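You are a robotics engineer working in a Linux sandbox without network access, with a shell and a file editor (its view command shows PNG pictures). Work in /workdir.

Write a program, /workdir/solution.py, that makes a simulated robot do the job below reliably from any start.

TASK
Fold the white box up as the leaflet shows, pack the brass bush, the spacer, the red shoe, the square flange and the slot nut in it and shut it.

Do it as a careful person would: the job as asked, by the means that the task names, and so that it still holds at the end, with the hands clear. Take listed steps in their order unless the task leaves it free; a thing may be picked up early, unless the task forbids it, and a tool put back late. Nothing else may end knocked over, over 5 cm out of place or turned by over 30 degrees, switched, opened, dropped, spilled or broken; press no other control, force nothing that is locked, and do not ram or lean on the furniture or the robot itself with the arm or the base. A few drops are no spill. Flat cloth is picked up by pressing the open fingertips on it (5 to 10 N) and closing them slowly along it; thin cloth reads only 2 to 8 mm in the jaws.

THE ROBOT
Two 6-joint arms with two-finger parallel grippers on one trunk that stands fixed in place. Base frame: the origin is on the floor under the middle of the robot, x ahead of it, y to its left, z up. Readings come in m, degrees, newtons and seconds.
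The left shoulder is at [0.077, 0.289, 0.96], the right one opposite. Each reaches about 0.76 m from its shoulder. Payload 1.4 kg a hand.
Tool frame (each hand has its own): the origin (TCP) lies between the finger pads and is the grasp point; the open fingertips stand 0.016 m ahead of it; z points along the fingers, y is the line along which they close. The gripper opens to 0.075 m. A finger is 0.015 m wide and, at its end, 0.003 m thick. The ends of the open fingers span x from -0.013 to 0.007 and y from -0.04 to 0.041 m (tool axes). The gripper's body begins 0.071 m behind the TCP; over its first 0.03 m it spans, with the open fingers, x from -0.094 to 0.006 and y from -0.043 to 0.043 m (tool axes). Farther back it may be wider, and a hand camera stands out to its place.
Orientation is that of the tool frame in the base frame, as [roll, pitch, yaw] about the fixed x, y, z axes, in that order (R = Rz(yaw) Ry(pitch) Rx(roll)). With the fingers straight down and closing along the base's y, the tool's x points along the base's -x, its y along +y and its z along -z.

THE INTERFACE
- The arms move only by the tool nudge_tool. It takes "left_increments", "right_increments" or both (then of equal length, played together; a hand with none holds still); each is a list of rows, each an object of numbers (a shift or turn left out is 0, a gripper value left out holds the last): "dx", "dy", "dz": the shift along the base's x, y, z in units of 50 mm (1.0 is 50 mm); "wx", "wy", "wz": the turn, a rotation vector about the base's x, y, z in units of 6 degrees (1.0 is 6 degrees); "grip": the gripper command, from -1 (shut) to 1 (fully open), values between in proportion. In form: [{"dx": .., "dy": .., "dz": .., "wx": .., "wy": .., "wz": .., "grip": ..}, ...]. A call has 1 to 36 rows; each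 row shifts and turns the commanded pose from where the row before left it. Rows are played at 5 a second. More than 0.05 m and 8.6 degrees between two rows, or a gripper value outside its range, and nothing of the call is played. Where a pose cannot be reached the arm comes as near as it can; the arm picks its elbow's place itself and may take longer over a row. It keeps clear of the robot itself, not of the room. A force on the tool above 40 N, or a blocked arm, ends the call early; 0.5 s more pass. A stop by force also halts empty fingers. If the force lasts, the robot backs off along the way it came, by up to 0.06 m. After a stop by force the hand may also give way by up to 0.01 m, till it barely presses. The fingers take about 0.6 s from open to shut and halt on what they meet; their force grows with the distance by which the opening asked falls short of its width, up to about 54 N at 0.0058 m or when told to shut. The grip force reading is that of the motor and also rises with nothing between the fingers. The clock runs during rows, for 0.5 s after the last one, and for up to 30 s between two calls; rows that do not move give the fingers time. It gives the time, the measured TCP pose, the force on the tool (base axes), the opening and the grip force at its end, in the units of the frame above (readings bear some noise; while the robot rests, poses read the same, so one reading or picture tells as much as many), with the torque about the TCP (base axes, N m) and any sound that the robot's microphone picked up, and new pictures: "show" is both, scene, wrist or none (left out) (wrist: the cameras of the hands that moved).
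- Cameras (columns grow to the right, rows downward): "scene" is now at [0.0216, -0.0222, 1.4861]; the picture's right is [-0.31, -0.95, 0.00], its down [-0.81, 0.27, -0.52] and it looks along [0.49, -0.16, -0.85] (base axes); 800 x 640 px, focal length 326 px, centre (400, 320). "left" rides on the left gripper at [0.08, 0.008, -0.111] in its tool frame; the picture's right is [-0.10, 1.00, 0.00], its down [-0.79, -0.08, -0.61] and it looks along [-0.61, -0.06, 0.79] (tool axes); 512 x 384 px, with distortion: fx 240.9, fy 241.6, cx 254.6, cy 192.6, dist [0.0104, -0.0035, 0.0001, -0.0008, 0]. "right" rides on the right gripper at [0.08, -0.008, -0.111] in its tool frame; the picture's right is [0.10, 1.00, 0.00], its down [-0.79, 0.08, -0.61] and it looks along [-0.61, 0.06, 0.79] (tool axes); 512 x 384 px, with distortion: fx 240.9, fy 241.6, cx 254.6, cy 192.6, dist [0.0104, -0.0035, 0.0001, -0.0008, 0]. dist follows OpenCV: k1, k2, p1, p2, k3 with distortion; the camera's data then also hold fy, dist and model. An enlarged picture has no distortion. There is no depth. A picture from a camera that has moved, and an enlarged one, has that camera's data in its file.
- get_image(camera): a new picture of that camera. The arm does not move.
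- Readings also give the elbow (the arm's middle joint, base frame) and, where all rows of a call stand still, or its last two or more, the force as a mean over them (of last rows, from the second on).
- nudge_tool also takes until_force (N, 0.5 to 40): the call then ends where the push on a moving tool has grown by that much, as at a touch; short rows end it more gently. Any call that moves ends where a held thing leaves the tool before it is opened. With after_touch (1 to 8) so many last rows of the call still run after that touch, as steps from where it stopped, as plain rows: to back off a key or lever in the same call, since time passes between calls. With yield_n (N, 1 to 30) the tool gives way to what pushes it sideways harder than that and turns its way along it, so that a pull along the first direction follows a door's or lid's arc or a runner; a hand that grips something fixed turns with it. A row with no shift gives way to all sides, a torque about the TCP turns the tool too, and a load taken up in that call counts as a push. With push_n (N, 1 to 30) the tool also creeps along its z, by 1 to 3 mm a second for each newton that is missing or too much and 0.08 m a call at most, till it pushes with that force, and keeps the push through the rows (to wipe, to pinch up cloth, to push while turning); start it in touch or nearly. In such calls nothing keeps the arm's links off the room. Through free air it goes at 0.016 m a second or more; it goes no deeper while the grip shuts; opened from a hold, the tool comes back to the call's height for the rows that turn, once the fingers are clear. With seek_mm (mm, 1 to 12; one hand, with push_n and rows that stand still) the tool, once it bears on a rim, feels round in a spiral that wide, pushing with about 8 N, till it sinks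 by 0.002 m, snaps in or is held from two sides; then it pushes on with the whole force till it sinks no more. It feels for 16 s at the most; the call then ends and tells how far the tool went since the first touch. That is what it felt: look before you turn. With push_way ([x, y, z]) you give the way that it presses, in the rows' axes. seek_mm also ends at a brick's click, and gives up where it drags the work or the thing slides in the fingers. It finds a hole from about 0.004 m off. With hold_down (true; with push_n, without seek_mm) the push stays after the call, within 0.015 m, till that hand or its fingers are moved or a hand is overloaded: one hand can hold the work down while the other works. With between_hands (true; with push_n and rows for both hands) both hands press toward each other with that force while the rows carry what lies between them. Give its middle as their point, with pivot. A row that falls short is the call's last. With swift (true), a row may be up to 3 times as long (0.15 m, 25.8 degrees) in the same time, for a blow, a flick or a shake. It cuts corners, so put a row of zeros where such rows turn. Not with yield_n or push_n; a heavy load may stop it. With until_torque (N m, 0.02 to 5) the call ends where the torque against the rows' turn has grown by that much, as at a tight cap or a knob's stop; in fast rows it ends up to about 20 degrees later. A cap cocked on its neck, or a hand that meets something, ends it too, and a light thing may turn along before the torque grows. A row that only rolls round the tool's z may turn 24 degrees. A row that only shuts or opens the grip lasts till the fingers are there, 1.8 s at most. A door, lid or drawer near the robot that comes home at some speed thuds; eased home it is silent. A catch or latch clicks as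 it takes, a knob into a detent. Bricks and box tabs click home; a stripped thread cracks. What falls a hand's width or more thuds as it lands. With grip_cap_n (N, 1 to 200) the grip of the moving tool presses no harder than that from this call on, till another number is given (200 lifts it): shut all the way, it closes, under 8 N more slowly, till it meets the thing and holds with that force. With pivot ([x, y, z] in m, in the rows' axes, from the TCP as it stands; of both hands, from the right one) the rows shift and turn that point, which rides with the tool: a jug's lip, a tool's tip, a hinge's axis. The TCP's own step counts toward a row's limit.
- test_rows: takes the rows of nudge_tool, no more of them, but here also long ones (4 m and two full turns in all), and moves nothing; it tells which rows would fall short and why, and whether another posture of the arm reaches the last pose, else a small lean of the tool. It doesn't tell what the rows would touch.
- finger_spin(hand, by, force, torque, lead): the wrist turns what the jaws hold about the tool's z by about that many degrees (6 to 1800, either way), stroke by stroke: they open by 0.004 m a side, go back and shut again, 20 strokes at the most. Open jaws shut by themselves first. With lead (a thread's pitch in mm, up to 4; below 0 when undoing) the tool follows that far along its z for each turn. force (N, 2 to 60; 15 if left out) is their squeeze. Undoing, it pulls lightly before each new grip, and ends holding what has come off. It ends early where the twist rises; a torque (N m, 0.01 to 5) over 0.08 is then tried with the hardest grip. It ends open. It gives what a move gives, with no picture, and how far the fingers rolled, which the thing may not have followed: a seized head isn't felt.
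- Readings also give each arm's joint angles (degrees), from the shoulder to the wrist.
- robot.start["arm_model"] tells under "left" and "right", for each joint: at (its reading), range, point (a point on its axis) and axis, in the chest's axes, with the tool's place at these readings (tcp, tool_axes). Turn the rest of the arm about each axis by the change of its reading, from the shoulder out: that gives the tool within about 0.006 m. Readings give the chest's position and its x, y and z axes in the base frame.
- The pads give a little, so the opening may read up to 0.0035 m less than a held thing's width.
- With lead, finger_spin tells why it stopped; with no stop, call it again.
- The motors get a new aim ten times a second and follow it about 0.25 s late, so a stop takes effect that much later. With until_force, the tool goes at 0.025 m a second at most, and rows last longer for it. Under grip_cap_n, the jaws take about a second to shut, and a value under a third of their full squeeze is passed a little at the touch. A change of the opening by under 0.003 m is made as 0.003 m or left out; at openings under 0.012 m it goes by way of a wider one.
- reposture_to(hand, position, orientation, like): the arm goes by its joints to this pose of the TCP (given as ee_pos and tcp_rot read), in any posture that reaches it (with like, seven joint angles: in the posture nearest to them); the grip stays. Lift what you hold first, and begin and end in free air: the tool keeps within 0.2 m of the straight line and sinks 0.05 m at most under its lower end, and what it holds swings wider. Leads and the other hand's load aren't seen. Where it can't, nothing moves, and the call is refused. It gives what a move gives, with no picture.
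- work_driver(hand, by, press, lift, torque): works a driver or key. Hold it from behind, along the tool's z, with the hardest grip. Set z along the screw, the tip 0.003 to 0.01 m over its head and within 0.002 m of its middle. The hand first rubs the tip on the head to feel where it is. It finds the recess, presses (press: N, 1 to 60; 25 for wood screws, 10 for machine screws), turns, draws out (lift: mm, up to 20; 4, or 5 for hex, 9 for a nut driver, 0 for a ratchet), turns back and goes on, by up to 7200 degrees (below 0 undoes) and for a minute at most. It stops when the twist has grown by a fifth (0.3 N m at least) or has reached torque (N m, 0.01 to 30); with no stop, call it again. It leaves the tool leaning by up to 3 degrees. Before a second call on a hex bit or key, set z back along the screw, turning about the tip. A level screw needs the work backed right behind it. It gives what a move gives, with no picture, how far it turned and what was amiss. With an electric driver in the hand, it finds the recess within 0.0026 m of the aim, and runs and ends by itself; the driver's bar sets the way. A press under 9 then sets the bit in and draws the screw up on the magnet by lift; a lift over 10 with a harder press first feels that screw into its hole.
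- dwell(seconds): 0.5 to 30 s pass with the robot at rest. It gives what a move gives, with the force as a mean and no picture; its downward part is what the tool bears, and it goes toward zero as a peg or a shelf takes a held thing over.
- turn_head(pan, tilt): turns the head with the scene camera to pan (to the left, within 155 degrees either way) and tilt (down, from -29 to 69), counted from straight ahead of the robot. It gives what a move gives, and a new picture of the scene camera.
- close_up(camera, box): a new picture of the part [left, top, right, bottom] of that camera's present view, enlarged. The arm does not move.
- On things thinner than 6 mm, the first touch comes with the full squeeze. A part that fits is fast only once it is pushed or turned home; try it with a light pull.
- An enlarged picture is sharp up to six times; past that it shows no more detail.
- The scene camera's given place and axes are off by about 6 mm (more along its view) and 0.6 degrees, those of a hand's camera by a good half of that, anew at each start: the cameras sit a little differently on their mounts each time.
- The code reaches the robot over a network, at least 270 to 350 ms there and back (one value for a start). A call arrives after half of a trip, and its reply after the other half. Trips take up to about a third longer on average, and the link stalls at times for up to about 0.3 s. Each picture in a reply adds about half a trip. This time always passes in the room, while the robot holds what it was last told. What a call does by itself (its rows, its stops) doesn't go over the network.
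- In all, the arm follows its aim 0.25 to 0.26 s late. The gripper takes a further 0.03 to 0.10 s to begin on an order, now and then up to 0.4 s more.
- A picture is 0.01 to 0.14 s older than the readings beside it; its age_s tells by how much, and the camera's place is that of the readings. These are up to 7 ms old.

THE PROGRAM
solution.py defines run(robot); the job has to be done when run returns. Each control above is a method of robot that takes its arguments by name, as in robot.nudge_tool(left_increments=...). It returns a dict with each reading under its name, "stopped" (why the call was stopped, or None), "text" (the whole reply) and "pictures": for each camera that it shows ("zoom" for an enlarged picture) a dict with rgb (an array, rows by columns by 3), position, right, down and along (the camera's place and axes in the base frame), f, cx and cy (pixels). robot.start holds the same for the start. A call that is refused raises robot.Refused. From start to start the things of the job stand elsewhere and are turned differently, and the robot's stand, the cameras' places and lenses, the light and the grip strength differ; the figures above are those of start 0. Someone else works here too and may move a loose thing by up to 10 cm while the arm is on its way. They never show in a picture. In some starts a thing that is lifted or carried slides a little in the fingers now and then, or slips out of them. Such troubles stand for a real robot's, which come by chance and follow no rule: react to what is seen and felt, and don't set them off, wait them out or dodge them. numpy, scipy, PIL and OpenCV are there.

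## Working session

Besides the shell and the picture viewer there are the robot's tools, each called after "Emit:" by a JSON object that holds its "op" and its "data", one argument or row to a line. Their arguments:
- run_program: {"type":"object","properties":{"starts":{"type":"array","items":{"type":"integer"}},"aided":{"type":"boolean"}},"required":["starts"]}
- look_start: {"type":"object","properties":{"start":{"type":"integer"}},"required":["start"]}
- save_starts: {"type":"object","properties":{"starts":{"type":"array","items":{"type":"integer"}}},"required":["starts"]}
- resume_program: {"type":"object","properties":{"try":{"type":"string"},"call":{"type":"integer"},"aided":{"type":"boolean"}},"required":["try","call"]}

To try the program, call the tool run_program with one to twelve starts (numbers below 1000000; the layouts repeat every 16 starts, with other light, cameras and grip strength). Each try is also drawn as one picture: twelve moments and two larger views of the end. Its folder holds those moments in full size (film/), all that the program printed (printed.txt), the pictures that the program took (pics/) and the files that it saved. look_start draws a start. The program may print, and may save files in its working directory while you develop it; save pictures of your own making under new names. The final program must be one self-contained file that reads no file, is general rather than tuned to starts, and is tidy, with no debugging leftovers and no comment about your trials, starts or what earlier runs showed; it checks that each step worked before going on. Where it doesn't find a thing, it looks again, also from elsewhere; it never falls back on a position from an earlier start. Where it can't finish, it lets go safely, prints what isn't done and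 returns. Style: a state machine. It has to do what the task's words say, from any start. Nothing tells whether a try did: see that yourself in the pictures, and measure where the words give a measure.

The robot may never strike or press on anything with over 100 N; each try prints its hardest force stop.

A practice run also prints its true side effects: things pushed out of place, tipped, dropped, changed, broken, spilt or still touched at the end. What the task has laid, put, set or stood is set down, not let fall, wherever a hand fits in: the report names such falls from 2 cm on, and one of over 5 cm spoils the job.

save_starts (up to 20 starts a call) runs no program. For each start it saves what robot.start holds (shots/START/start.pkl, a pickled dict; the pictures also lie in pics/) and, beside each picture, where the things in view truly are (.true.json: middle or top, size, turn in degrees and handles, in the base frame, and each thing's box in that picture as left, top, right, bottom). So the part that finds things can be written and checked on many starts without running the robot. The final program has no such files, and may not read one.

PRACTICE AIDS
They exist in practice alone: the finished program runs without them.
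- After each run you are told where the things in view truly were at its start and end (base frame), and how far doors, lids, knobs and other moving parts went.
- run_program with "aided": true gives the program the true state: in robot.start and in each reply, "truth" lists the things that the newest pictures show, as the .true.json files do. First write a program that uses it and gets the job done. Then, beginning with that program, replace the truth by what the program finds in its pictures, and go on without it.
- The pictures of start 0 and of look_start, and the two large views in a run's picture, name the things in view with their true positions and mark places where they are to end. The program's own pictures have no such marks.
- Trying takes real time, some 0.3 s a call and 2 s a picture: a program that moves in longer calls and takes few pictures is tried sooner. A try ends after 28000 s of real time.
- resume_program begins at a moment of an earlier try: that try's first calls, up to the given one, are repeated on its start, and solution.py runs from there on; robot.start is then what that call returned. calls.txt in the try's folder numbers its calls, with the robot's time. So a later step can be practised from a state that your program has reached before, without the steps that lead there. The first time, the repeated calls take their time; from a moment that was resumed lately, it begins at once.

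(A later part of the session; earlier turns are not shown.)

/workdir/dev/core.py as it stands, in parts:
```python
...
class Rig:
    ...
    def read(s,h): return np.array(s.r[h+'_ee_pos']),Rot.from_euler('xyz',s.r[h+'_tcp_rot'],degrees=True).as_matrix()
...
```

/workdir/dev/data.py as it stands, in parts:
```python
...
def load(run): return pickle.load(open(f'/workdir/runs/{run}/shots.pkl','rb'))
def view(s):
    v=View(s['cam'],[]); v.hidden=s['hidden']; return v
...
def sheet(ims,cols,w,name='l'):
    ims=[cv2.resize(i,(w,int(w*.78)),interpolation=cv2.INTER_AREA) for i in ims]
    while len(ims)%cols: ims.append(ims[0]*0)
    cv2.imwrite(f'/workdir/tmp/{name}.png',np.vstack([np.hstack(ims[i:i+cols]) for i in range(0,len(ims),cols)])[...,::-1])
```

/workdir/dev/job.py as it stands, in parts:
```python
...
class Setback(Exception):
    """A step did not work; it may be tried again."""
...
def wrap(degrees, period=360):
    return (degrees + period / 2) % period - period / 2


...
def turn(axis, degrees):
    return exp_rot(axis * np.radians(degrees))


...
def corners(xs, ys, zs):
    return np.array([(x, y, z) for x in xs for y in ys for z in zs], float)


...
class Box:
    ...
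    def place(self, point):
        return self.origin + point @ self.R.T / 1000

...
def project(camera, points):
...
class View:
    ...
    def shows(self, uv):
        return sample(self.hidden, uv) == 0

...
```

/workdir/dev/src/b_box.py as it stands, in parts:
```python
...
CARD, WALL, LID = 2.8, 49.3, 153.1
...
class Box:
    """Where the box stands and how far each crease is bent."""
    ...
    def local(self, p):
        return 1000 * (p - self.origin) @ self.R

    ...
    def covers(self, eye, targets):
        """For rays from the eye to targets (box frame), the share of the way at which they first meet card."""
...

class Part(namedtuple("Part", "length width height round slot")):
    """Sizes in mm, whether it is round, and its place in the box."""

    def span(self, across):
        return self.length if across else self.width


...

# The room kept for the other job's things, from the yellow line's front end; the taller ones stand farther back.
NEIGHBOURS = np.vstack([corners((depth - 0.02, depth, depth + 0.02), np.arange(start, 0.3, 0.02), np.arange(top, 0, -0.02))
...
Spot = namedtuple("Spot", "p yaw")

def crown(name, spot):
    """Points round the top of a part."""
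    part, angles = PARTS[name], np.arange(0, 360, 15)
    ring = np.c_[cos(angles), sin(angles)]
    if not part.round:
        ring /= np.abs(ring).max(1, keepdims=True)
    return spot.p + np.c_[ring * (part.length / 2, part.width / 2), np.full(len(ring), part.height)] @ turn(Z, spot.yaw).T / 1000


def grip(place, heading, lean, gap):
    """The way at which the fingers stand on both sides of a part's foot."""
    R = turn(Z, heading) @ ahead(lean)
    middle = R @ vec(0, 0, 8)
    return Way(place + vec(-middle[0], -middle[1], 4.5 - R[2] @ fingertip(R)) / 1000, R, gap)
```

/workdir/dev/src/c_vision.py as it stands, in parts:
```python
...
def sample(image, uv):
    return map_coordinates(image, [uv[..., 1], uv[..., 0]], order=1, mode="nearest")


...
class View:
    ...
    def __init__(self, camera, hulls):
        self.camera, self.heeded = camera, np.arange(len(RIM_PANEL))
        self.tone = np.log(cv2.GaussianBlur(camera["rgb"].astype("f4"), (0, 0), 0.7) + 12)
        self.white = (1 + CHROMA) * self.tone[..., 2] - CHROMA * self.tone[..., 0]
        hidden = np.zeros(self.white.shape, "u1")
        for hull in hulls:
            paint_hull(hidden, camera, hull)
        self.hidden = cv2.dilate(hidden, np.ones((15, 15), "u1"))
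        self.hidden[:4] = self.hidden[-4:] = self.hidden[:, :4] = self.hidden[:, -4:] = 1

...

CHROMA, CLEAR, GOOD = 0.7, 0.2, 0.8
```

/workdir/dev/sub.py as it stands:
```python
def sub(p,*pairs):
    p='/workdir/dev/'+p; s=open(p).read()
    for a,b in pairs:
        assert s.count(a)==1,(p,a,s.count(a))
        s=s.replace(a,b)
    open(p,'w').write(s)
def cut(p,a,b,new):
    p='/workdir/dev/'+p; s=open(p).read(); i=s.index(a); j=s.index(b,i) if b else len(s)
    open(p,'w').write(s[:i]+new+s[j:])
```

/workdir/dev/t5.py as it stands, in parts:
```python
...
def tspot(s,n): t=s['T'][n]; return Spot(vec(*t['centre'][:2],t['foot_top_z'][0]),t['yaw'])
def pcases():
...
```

View /workdir/tmp/m.png

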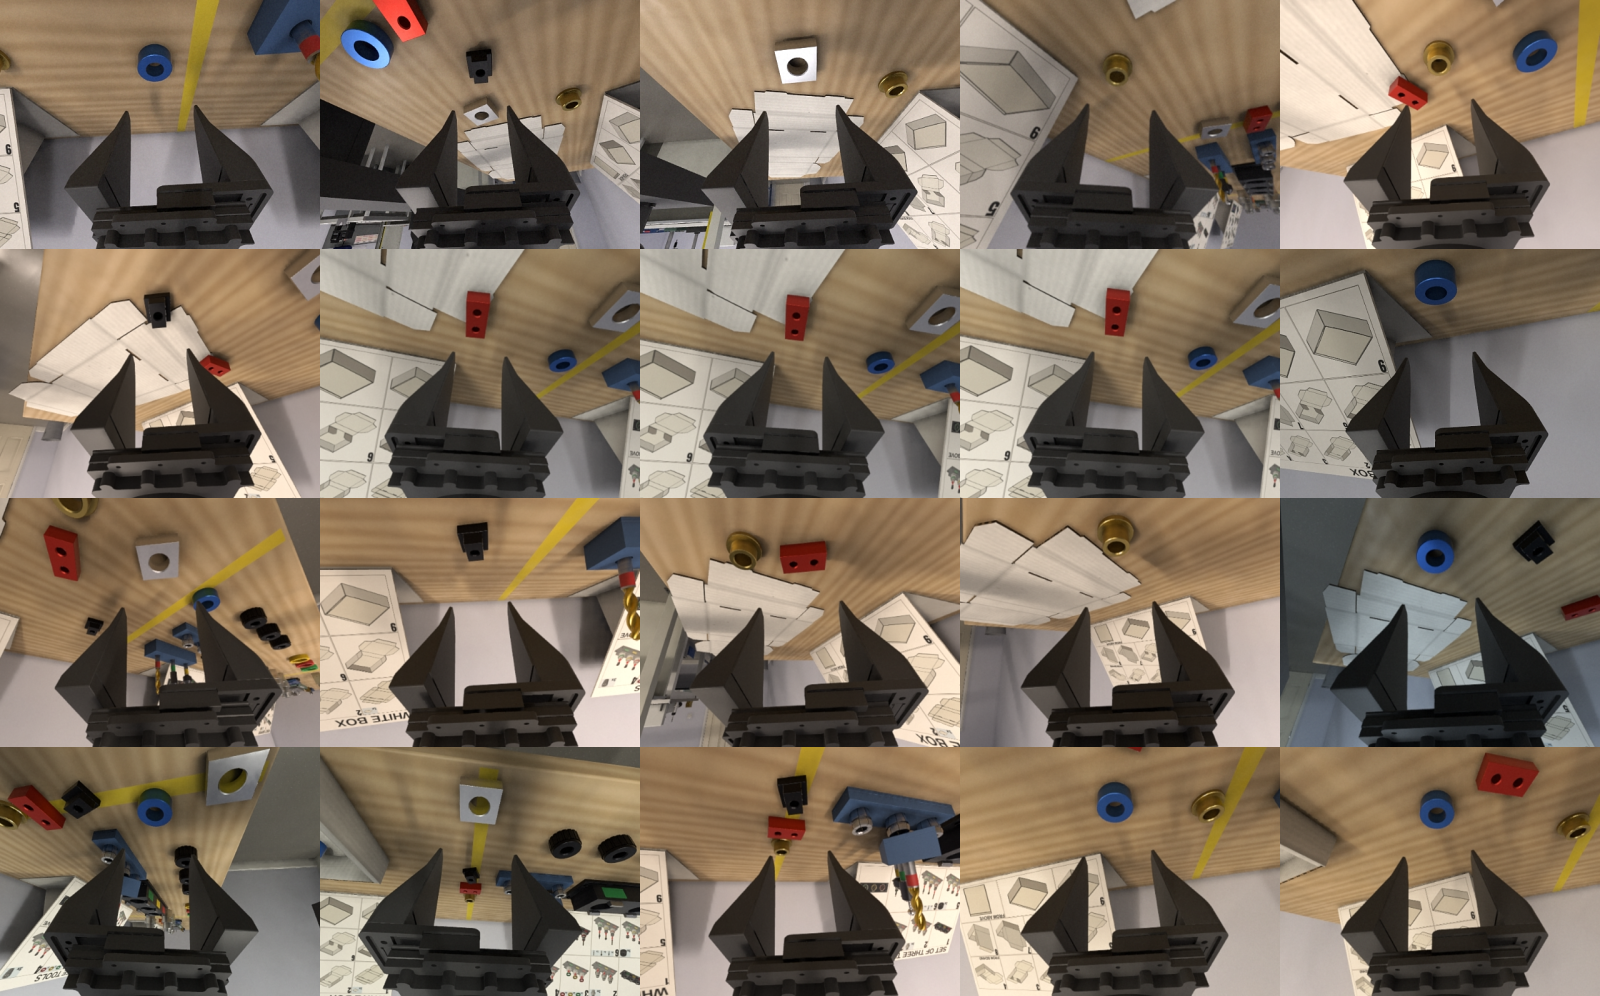

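View /workdir/tmp/l.png

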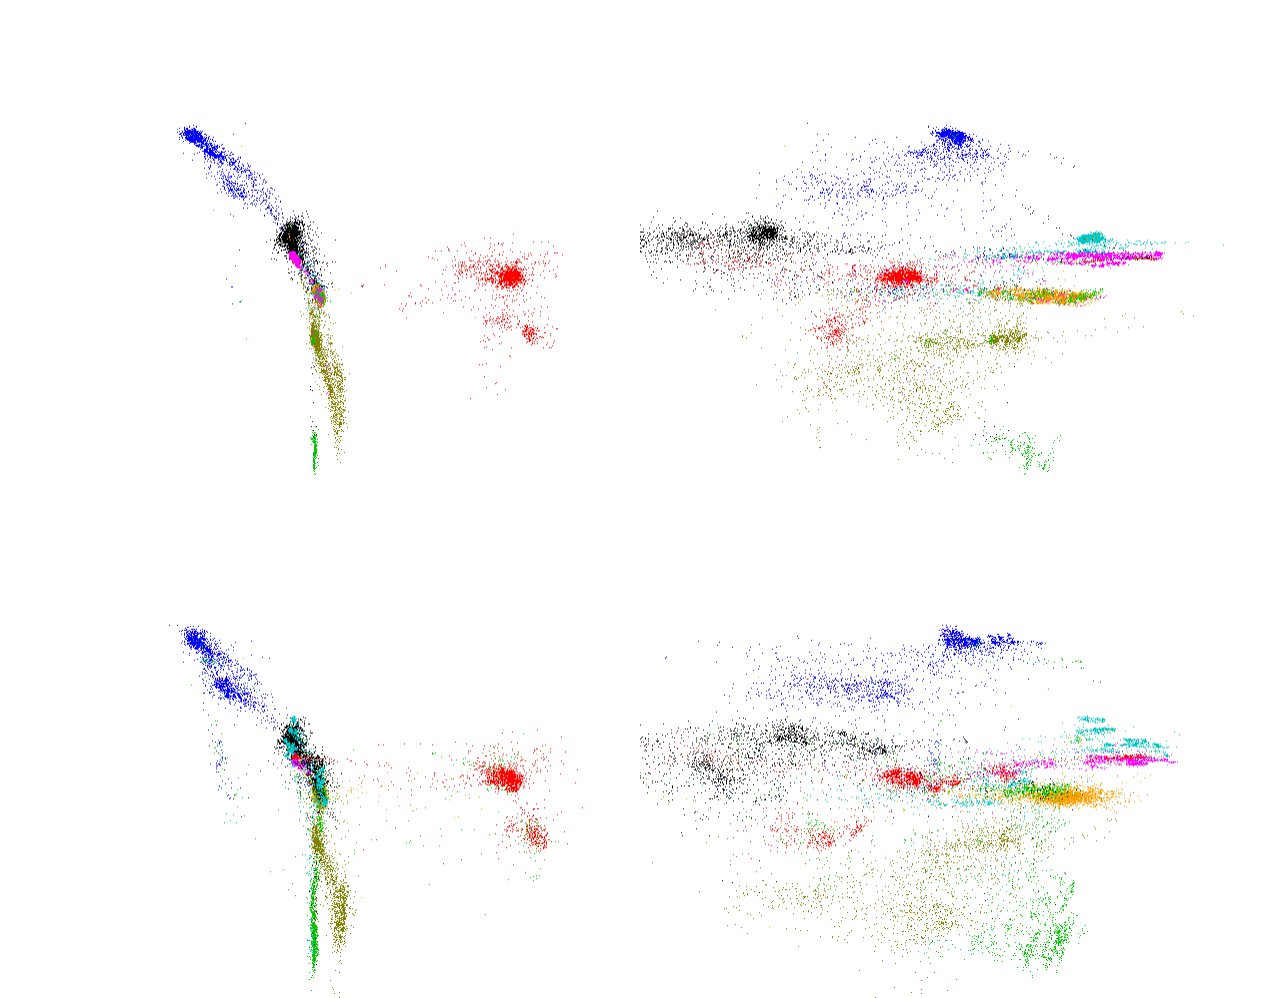

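```bash
cd /workdir/dev; OMP_NUM_THREADS=1 python3 - <<'E' 2>&1 | tail -5
import sys; sys.path.insert(0,'/workdir/dev')
from t5 import *
C=list(pcases()); pickle.dump([(r,s,v.camera,b.origin,b.yaw,b.angles,E,L) for r,s,v,b,E,L in C],open('/tmp/P.pkl','wb'))
def crop(v,p,rad):
    u=project(v.camera,p); h=int(v.camera['f']*rad/np.linalg.norm(p-v.camera['position']))
    return cv2.getRectSubPix(v.camera['rgb'],(2*h,int(2*h*.78)),tuple(map(float,u)))
ims=[]
for n in PARTS:
    c=[x for x in C if x[1]['kind']==n][1::2]; ims+=[crop(v,tspot(s,n).p+.008*Z,.045) for r,s,v,*_ in (c[:2]+c[-2:])]
    ims+=[crop(v,tspot(s,n).p+.008*Z,.045) for r,s,v,*_ in C[:8:3] if n in s['T']]
ims=ims[:35]
ims+=[crop(v,b.place(vec(0,0,20)),.13) for r,s,v,b,*_ in C if (r[:3],s['n']) in(('093',434),('081',467),('081',481),('081',509),('114',488),('114',502),('114',531))]
sheet(ims,7,228)
print([(n,C[0][1]['T'][n]) for n in PARTS])
E
```

```text
[('spacer', {'name': 'spacer', 'centre': [0.469, 0.146, 0.748], 'size': [0.042, 0.042, 0.017], 'yaw': -168.0, 'tilt': 0, 'foot_top_z': [0.74, 0.757]}), ('square flange', {'name': 'square flange', 'centre': [0.462, 0.038, 0.748], 'size': [0.046, 0.046, 0.016], 'yaw': -134.0, 'tilt': 0, 'foot_top_z': [0.74, 0.756]}), ('slot nut', {'name': 'slot nut', 'centre': [0.66, 0.035, 0.75], 'size': [0.032, 0.03, 0.02], 'yaw': -171.0, 'tilt': 0, 'foot_top_z': [0.74, 0.76]}), ('brass bush', {'name': 'brass bush', 'centre': [0.462, -0.057, 0.75], 'size': [0.038, 0.038, 0.02], 'yaw': -96.0, 'tilt': 0, 'foot_top_z': [0.74, 0.76]}), ('red shoe', {'name': 'red shoe', 'centre': [0.529, -0.047, 0.749], 'size': [0.052, 0.026, 0.018], 'yaw': -159.0, 'tilt': 0, 'foot_top_z': [0.74, 0.758]})]
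```

View /workdir/tmp/l.png

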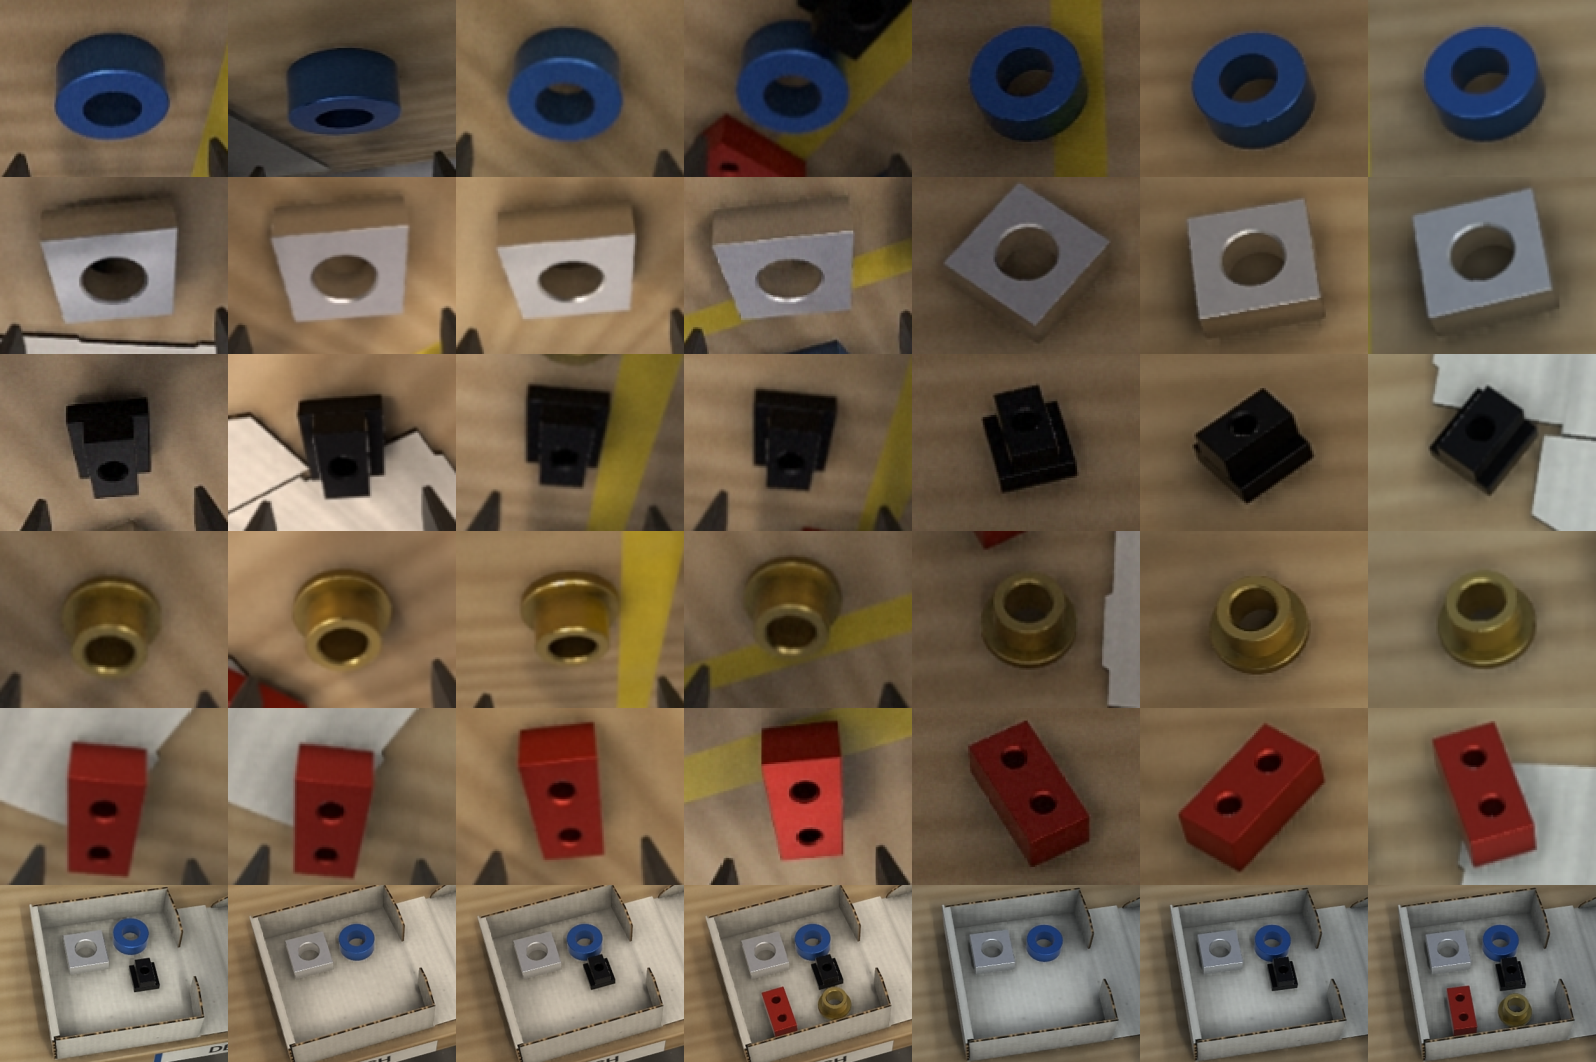

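```bash
cd /workdir/dev; OMP_NUM_THREADS=1 python3 - <<'E' 2>&1 | tail -5
import sys; sys.path.insert(0,'/workdir/dev')
from t5 import *
ims=[]
for i in range(16,24):
    s=load(f'115_start{i}')[0]; v=view(s); E,L=LAYOUT[i%16]
    xs=np.arange(.9,.08,-.002); ys=np.arange(.6,-.7,-.002)
    P=corners(xs,ys,[.74]).reshape(len(xs),len(ys),3); uv=project(v.camera,P).astype('f4')
    im=cv2.remap(v.camera['rgb'],uv[...,0],uv[...,1],1); im[~v.shows(uv)]//=2
    r=int((.9-E)/.002); c=int((.6-L)/.002); im[r,::3]=(255,0,0); im[::3,c]=(255,0,0); im[r-200,::6]=(0,255,0)
    ims.append(im)
cv2.imwrite('../tmp/l.png',np.vstack([np.hstack(ims[i:i+2]) for i in (0,2,6)])[...,::-1])
E
```

```text
(no output)
```

View /workdir/tmp/l.png

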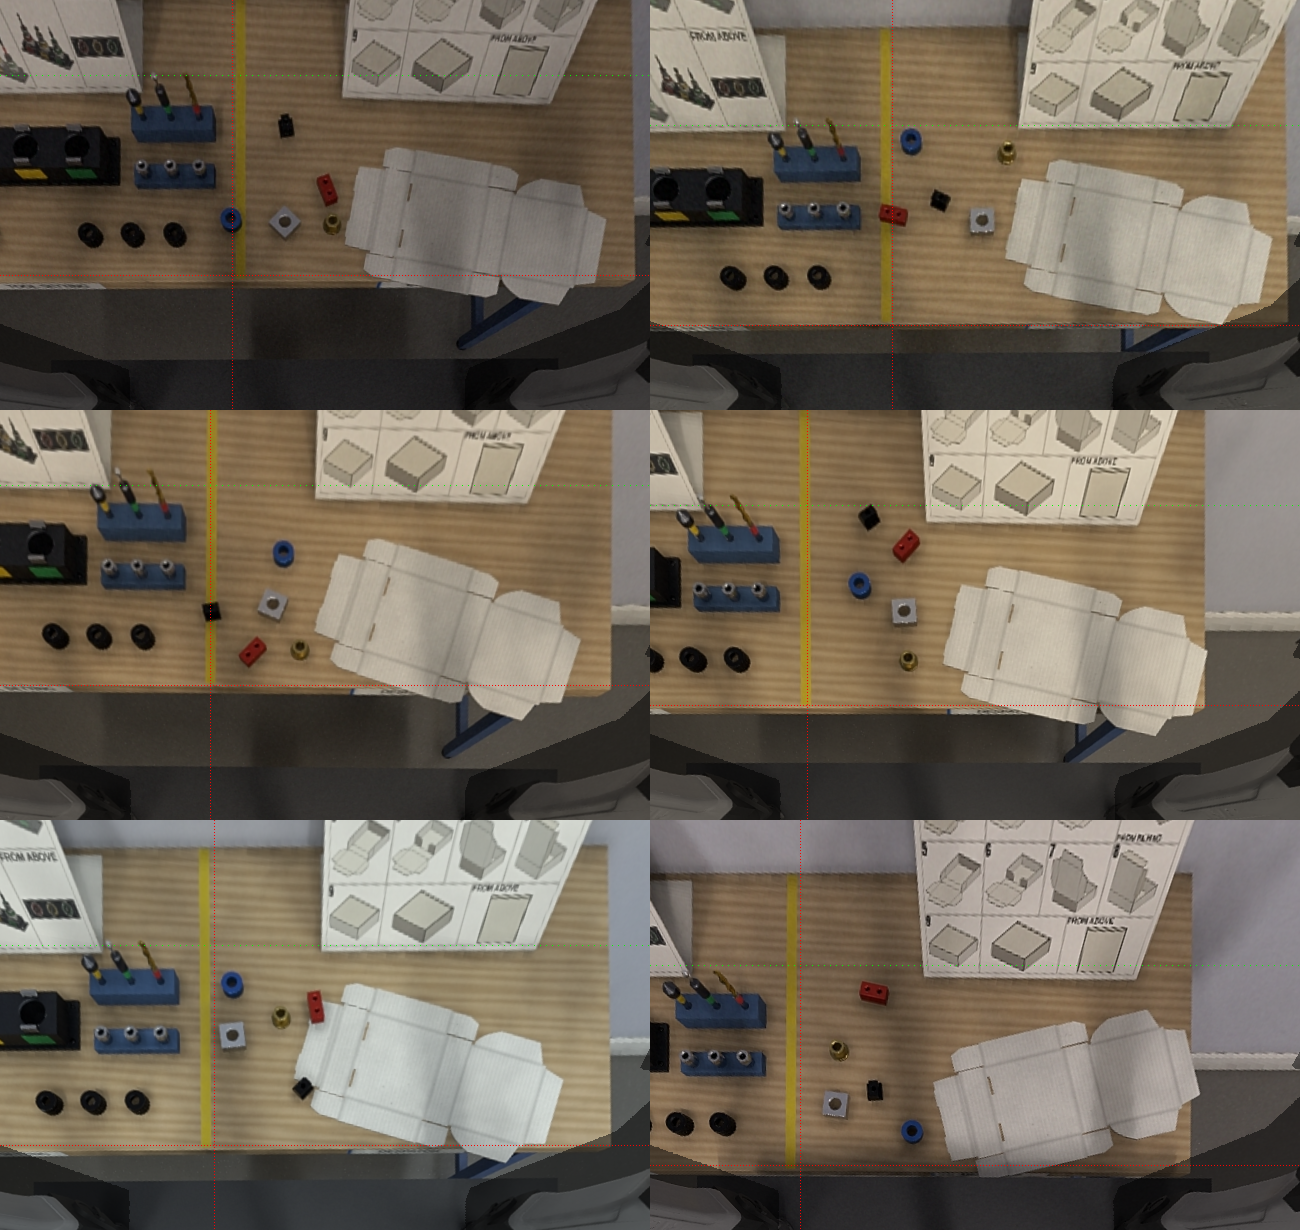

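```bash
cd /workdir/dev; cat sub.py; python3 - <<'E'
exec(open('/workdir/dev/sub.py').read())
cut('src/b_box.py','class Part(','# The room kept','''class Part(namedtuple("Part", "round tiers bore colour tolerance slot")):
    """Whether it is round, its length and width at some heights, its bore (all mm), its tint and its place in the box."""

    @property
    def length(self):
        return self.tiers[0][0]

    def span(self, across):
        return self.tiers[0][0 if across else 1]

    def rings(self, yaw):
        """Points (mm) round each tier, and the level directions out of them."""
        ring = CIRCLE if self.round else CIRCLE / np.abs(CIRCLE).max(1, keepdims=True)
        rings = np.array([ring * (length / 2, width / 2, 0) + height * Z for length, width, height in self.tiers])
        return rings @ turn(Z, yaw).T, (ring if self.round else np.trunc(ring)) @ turn(Z, yaw).T

    def silhouette(self, yaw, sight):
        """Points (mm) at which the part's colour is seen to end along a line of sight, and the directions out of it."""
        rings, out = self.rings(yaw)
        points = rings[dot(rings - sight * rings[..., 2:] / sight[2], out)[..., 0].argmax(0), np.arange(len(out))]
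        bore = CIRCLE[::2 if self.bore else len(CIRCLE)]
        return (np.vstack([points, bore * self.bore / 2 + self.tiers[-1][2] * Z]), np.vstack([out, -bore])) if self.bore else (points, out)


CIRCLE = np.array([(cos(angle), sin(angle), 0) for angle in np.arange(5.625, 360, 11.25)])
PARTS = {
    "spacer": Part(True, [(42, 42, 0), (42, 42, 17)], 0, (-0.55, 0.68, -0.65), (0.15, 0.2, 0.6), (44, -31)),
    "square flange": Part(False, [(46, 46, 16)], 26, (-0.15, 0.31, 0.14), (0.06, 0.08, 0.5), (40, 29)),
    "slot nut": Part(False, [(32, 30, 0), (32, 30, 8), (32, 18, 20)], 0, (-0.13, 0.26, -1.6), (0.15, 0.25, 0.35), (-1, -35)),
    "brass bush": Part(True, [(38, 38, 0), (38, 38, 3), (28, 28, 20)], 0, (0.04, -0.4, -0.65), (0.08, 0.17, 0.45), (-44, -31)),
    "red shoe": Part(False, [(52, 26, 0), (52, 26, 18)], 0, (0.95, 0.05, -0.85), (0.2, 0.2, 0.6), (-38, 31))}

''')
cut('src/b_box.py','def crown(','def grip(','''def crown(name, spot):
    """Points round the tiers of a part."""
    return spot.p + np.vstack(PARTS[name].rings(spot.yaw)[0]) / 1000


''')
sub('src/c_vision.py',('''

CHROMA, CLEAR, GOOD = 0.7, 0.2, 0.8''','''
    def tint(self, box, ground):
        """Redness, blueness and brightness of each pixel, against those of the wood at the bare ones of some places."""
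        uv = project(self.camera, ground)
        uv = uv[self.shows(uv) & np.isinf(box.covers(box.local(self.camera["position"]), box.local(ground)))]
        if not len(uv):
            raise Setback("no bare table is in view")
        red, green, blue = (tone - np.median(sample(tone, uv)) for tone in self.tone.transpose(2, 0, 1))
        return np.dstack([red - green, blue - green, (red + green + blue) / 3])

    def seek(self, name, tint, box, places):
        """Where among the places (5 mm apart) a part's colour ends along its outline, and how well (0 to 1)."""
        def scores(places, yaws, width):
            table = []
            for yaw in yaws:
                points, out = part.silhouette(yaw, places.mean(0) - self.camera["position"])
                inner, outer = (sample(unlike, project(self.camera, places[:, None] + (points + side * out) / 1000))
                                for side in (-width, width))
                table.append((np.clip(outer - inner, -1, 1) * np.clip(3 - inner, 0, 1)).mean(1))
            return np.array(table)

        def refine(place, yaw):
            place = place + CARD / 1000 * Z * np.isfinite(box.covers(box.local(place + Z), box.local(place[None])))
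            near = place + corners(*[np.arange(-0.006, 0.0061, 0.001)] * 2, [0])
            yaws = vec(0) if part.round else yaw + np.arange(-15, 16, 3)
            table = scores(near, yaws, 1.5) + scores(near, yaws, 3)
            weight = np.exp(40 * (table - table.max()))
            return Spot(np.average(near, 0, weight.sum(0)), np.average(yaws, 0, weight.sum(1))), table.max() / 2

        part = PARTS[name]
        unlike = np.where(self.hidden, 9, np.linalg.norm((tint - part.colour) / part.tolerance, axis=2))
        alike = (sample(unlike, project(self.camera, places[:, None] + (11 * CIRCLE[::4] + 12 * Z) / 1000)) < 2.5).sum(1)
        places, found = places[alike >= min(3, alike.max())], []
        yaws = vec(0) if part.round else np.arange(0, 90 if part.span(0) == part.span(90) else 180, 15)
        table = scores(places, yaws, 3.5)
        for _ in range(3):
            turned, best = np.unravel_index(table.argmax(), table.shape)
            found.append(refine(places[best], yaws[turned]))
            table[:, np.linalg.norm(places - places[best], axis=1) < 0.02] = -1
        return max(found, key=lambda option: option[1])
'''),('(1 + CHROMA) * self.tone[..., 2] - CHROMA * self.tone[..., 0]','1.7 * self.tone[..., 2] - 0.7 * self.tone[..., 0]'),('/ CLEAR','/ 0.2'))
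sub('src/b_box.py',('''        bore = CIRCLE[::2 if self.bore else len(CIRCLE)]
        return (np.vstack([points, bore * self.bore / 2 + self.tiers[-1][2] * Z]), np.vstack([out, -bore])) if self.bore else (points, out)
''','''        if self.bore:
            return np.vstack([points, CIRCLE[::2] * self.bore / 2 + self.tiers[-1][2] * Z]), np.vstack([out, -CIRCLE[::2]])
        return points, out
'''))
E
cat > t6.py <<'E'
from t5 import *
C=pickle.load(open('/tmp/P.pkl','rb'))
def one(c):
    r,s,cam,o,y,a,E,L=c; v=view(s); v.camera=cam; b=Box(o[0],o[1],y,.74,a); out=[]
    hand=s['kind'] in PARTS
    for n in ([s['kind']] if hand else PARTS):
        if n not in s['T']: continue
        t=tspot(s,n); t0=time.time()
        if hand:
            P=t.p*(1,1,0)+corners(*[np.arange(-.0475,.05,.005)]*2,[.74]); G=t.p*(1,1,0)+corners(*[np.arange(-.1,.1,.01)]*2,[.74]); G=G[G[:,0]>E+.01]
        else:
            P=corners(np.arange(E+.01,E+.5,.005),np.arange(L-.78,L+.04,.005),[.74]); G=corners(np.arange(E+.02,E+.33,.01),np.arange(L-.5,L,.01),[.74])
            if not v.shows(project(cam,crown(n,t))).all(): continue
        T=v.tint(b,G); sp,sc=v.seek(n,T,b,P); t0=time.time()-t0
        far=v.seek(n,T,b,P[np.linalg.norm((P-t.p)[:,:2],axis=1)>.035])
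        out.append((r,s['n'],hand,n,1000*(sp.p-t.p),0 if PARTS[n].round else wrap(sp.yaw-t.yaw,90 if 'fl' in n else 180),sc,far[1],t0,far[0].p))
    return out
if __name__=='__main__':
    import multiprocessing as mp
    cv2.setNumThreads(1)
    with mp.Pool(2) as P: R=sum(P.map(one,C),[])
    f=lambda a,q:np.percentile(a,q).round(2).tolist()
    for h in(0,1):
        for n in PARTS:
            Q=[x for x in R if x[2]==h and x[3]==n]
            print(h,n[:8],len(Q),'d',f([np.hypot(*x[4][:2]) for x in Q],[50,90,100]),'yaw',f([abs(x[5]) for x in Q],[50,90,100]),'score',f([x[6] for x in Q],[0,10,50]),'false',f([x[7] for x in Q],[50,90,100]),'t',f([x[8] for x in Q],[100]))
    for x in R:
        if np.hypot(*x[4][:2])>7 or abs(x[5])>8 or x[6]<.55 or x[7]>x[6]-.1: print(*x[:5],np.round(x[5:8],2).tolist(),x[9].round(2).tolist())
E
OMP_NUM_THREADS=1 python3 t6.py
```

```text
def sub(p,*pairs):
    p='/workdir/dev/'+p; s=open(p).read()
    for a,b in pairs:
        assert s.count(a)==1,(p,a,s.count(a))
        s=s.replace(a,b)
    open(p,'w').write(s)
def cut(p,a,b,new):
    p='/workdir/dev/'+p; s=open(p).read(); i=s.index(a); j=s.index(b,i) if b else len(s)
    open(p,'w').write(s[:i]+new+s[j:])
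0 spacer 26 d [1.03, 2.0, 2.75] yaw [0.0, 0.0, 0.0] score [0.67, 0.79, 0.9] false [0.21, 0.24, 0.3] t [0.15]
0 square f 21 d [1.07, 3.27, 93.17] yaw [0.22, 0.65, 20.21] score [0.38, 0.87, 0.9] false [0.37, 0.38, 0.42] t [0.63]
0 slot nut 20 d [1.28, 2.28, 117.47] yaw [0.33, 1.05, 46.09] score [0.13, 0.89, 1.0] false [0.17, 0.37, 0.51] t [0.2]
0 brass bu 16 d [1.34, 2.85, 106.46] yaw [0.0, 0.0, 0.0] score [0.09, 0.93, 0.97] false [0.15, 0.29, 0.32] t [0.1]
0 red shoe 14 d [2.02, 3.17, 17.23] yaw [0.65, 1.62, 5.28] score [0.2, 0.78, 0.86] false [0.25, 0.31, 0.33] t [0.21]
1 spacer 16 d [2.64, 5.63, 6.66] yaw [0.0, 0.0, 0.0] score [0.5, 0.53, 0.79] false [0.15, 0.19, 0.22] t [0.03]
1 square f 10 d [1.18, 4.0, 5.53] yaw [0.19, 0.38, 0.74] score [0.96, 0.97, 0.98] false [0.2, 0.25, 0.26] t [0.19]
1 slot nut 14 d [2.17, 3.74, 8.58] yaw [0.88, 1.94, 2.1] score [0.68, 0.82, 0.85] false [0.22, 0.29, 0.32] t [0.12]
1 brass bu 10 d [1.92, 5.97, 6.56] yaw [0.0, 0.0, 0.0] score [0.61, 0.79, 0.89] false [0.17, 0.27, 0.27] t [0.04]
1 red shoe 12 d [6.72, 12.14, 15.46] yaw [0.53, 1.06, 1.36] score [0.9, 0.93, 1.0] false [0.43, 0.45, 0.46] t [0.15]
094_start6 52 True red shoe [ 9.6 -1.6 -0.2] [-0.23, 1.0, 0.46] [0.56, -0.04, 0.74]
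094_start6 54 True red shoe [10.9 -2.  -0.2] [-0.5, 1.0, 0.43] [0.57, -0.03, 0.74]
094_start6 73 True red shoe [10.6 -2.3 -0.2] [-0.91, 1.0, 0.45] [0.56, -0.04, 0.74]
094_start6 75 True red shoe [12.  -2.4 -0.2] [-0.92, 1.0, 0.44] [0.57, -0.03, 0.74]
094_start6 94 True red shoe [10.4 -2.1 -0.2] [-1.07, 1.0, 0.45] [0.56, -0.03, 0.74]
094_start6 96 True red shoe [15.3 -1.9 -3. ] [-1.36, 1.0, 0.46] [0.57, -0.03, 0.74]
083_start0 38 True slot nut [8.2 2.7 0. ] [2.1, 0.68, 0.32] [0.62, 0.03, 0.74]
093_start0 395 True spacer [-0.4 -4.   0. ] [0.0, 0.5, 0.13] [0.45, 0.12, 0.74]
093_start0 397 True spacer [-0.5 -6.6 -0. ] [0.0, 0.5, 0.12] [0.46, 0.11, 0.74]
081_start12 530 False square flange [-33.5 -87.   -0.2] [20.21, 0.38, 0.38] [0.46, -0.16, 0.74]
081_start12 530 False slot nut [-40.5 110.3  -0.2] [-46.09, 0.13, 0.13] [0.4, -0.03, 0.74]
081_start12 530 False brass bush [-36.3 100.1  -0.2] [0.0, 0.09, 0.09] [0.37, -0.03, 0.74]
081_start12 530 False red shoe [-17.2  -1.6  -0.2] [-5.28, 0.2, 0.26] [0.37, -0.07, 0.74]
```

```bash
cd /workdir/dev; sed -n '/def fit/,$p' c_vision_114.bak; grep -h " hand " ../runs/094_start6/log.txt ../runs/083_start7/log.txt | head -40
```

```text
    def fit(self, model, spread, coarse):
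        """Fits numbers of known spread so that model(numbers) = (box, camera) matches the picture's edges.

        Returns the numbers, their information matrix and the share of the outline that matched.
        """
        numbers, width = np.zeros(len(spread)), spread / 2
        chosen, random = self.outline(model(numbers)[0])[::2], np.random.default_rng(0)
        for band in (12, 9, 6, 4) if coarse else ():
            tries = numbers + random.normal(size=(120, len(spread))) * width * (np.arange(120) > 0)[:, None]
            scores = [np.nansum(self.contrast(box, chosen, band, camera)) for box, camera in map(model, tries)]
            best = tries[np.argsort(scores)[-12:]]
            numbers, width = best.mean(0), best.std(0) * 1.1
        for reach in (10, 8, 6, 4, 3, 2):
            chosen, target, normal, expected = self.edges(*model(numbers), reach)
            if len(chosen) < 30:
                return numbers, np.diag(spread ** -2), 0.0

            def misses(scaled):
                box, camera = model(scaled * spread)
                uv = project(camera, box.place(self.rim(box, chosen)))
                return np.r_[((uv - target) * normal).sum(1), scaled]

            result = least_squares(misses, numbers / spread, loss="cauchy", f_scale=reach / 4, max_nfev=8)
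            numbers = result.x * spread
        jacobian = result.jac / spread
        return numbers, jacobian.T @ jacobian, (np.abs(result.fun[:len(chosen)]) < 1.2).sum() / expected
6 hand r [ 0.5 -0.8 -1.8] [ 1.6 -0.5 -0.1] 0.94
8 hand r [-0.5 -0.2 -0.4] [-2.1 -0.8 -0.3] 0.92
10 hand r [0.1 0.3 0.1] [-5.2 -2.7 -0.3] 0.97
13 hand l [-1.7  2.1 -3. ] [-0.2 -1.  -2.6] 0.93
15 hand l [ 0.8  0.6 -0.4] [ 6.8  1.4 -0.8] 0.95
17 hand l [ 0.2 -0.1 -0.1] [-0.7  0.5 -0.2] 0.93
19 hand l [-0.1  0.2 -0.3] [ 0.6 -1.3 -0.6] 0.9
60 set_down:1024 r [-205  268   34] [-212  292   34] g25.4/60 F [0 0 1] ft3 box[0 1 2] 0   KEYS:{'right hand out of reach, approached as far as the arm can': "row 4 (row 4: the arm would meet the robot's body; short by 0.009 m and 0.0 degrees)"} 
SETBACK a move was stopped (right hand out of reach, approached as far as the arm can: row 4 (row 4: the arm would meet the robot's body; short by 0.009 m and 0.0 degrees))
81 set_down:1024 r [-203  268   34] [-211  292   34] g25.4/60 F [ 0  0 -1] ft2 box[0 0 2] 0   KEYS:{'right hand out of reach, approached as far as the arm can': "row 4 (row 4: the arm would meet the robot's body; short by 0.008 m and 0.0 degrees)"} 
SETBACK a move was stopped (right hand out of reach, approached as far as the arm can: row 4 (row 4: the arm would meet the robot's body; short by 0.008 m and 0.0 degrees))
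102 set_down:1024 r [-203  268   32] [-211  292   32] g25.4/60 F [0 0 1] ft1 box[0 0 2] 0   KEYS:{'right hand out of reach, approached as far as the arm can': "row 4 (row 4: the arm would meet the robot's body; short by 0.008 m and 0.0 degrees)"} 
SETBACK a move was stopped (right hand out of reach, approached as far as the arm can: row 4 (row 4: the arm would meet the robot's body; short by 0.008 m and 0.0 degrees))
6 hand r [-1.1 -2.   3.5] [ 3.8  4.8 -9.6] 0.99
8 hand r [-0.6 -0.3 -0.5] [-2.8  0.9  2. ] 1.0
10 hand r [-0.5  0.3  0.1] [ 1.2 -5.1 -0.2] 1.0
13 hand l [ 1.5  1.4 -1.7] [ 0.3 -1.9 -8.7] 0.99
15 hand l [ 0.9 -0.  -0.2] [ 9.1  1.  -0.8] 0.99
17 hand l [ 0.1 -0.  -0. ] [-0.4 -2.3  0.4] 0.97
19 hand l [ 0.2 -0.3  0.2] [-1.  -0.  -1.8] 0.49
166 hand r [ 0.6 -0.  -1.1] [-2.9 -2.2 -0.9] 1.0
168 hand r [ 0.3 -0.7 -0.7] [-0.3 -0.6 -0.6] 0.99
170 hand r [-0.4 -0.2 -0.6] [-1.9  2.1  1. ] 0.99
172 hand r [-0.  -0.1 -0.7] [0.1 2.4 2.7] 0.99
174 hand r [ 0.2 -0.3 -0.3] [-1.7  2.2 -3.4] 0.98
177 hand l [-0.1 -0.3 -0.8] [3.  0.1 0.5] 0.99
179 hand l [-0.1 -0.1 -0.3] [ 1.9  2.4 -2. ] 0.99
181 hand l [-0.   0.1 -0.4] [ 0.8 -0.  -0.1] 0.94
183 hand l [-0.2  0.1 -0.8] [-1.  -2.9  0.7] 0.98
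185 hand l [ 0.1  0.1 -0.6] [ 1.9 -1.4 -0.5] 1.0
187 hand l [ 0.   0.1 -0.1] [0.9 0.2 0.1] 1.0
189 hand l [-0.3  0.2 -0.5] [ 0.9  0.5 -1.2] 0.99
```

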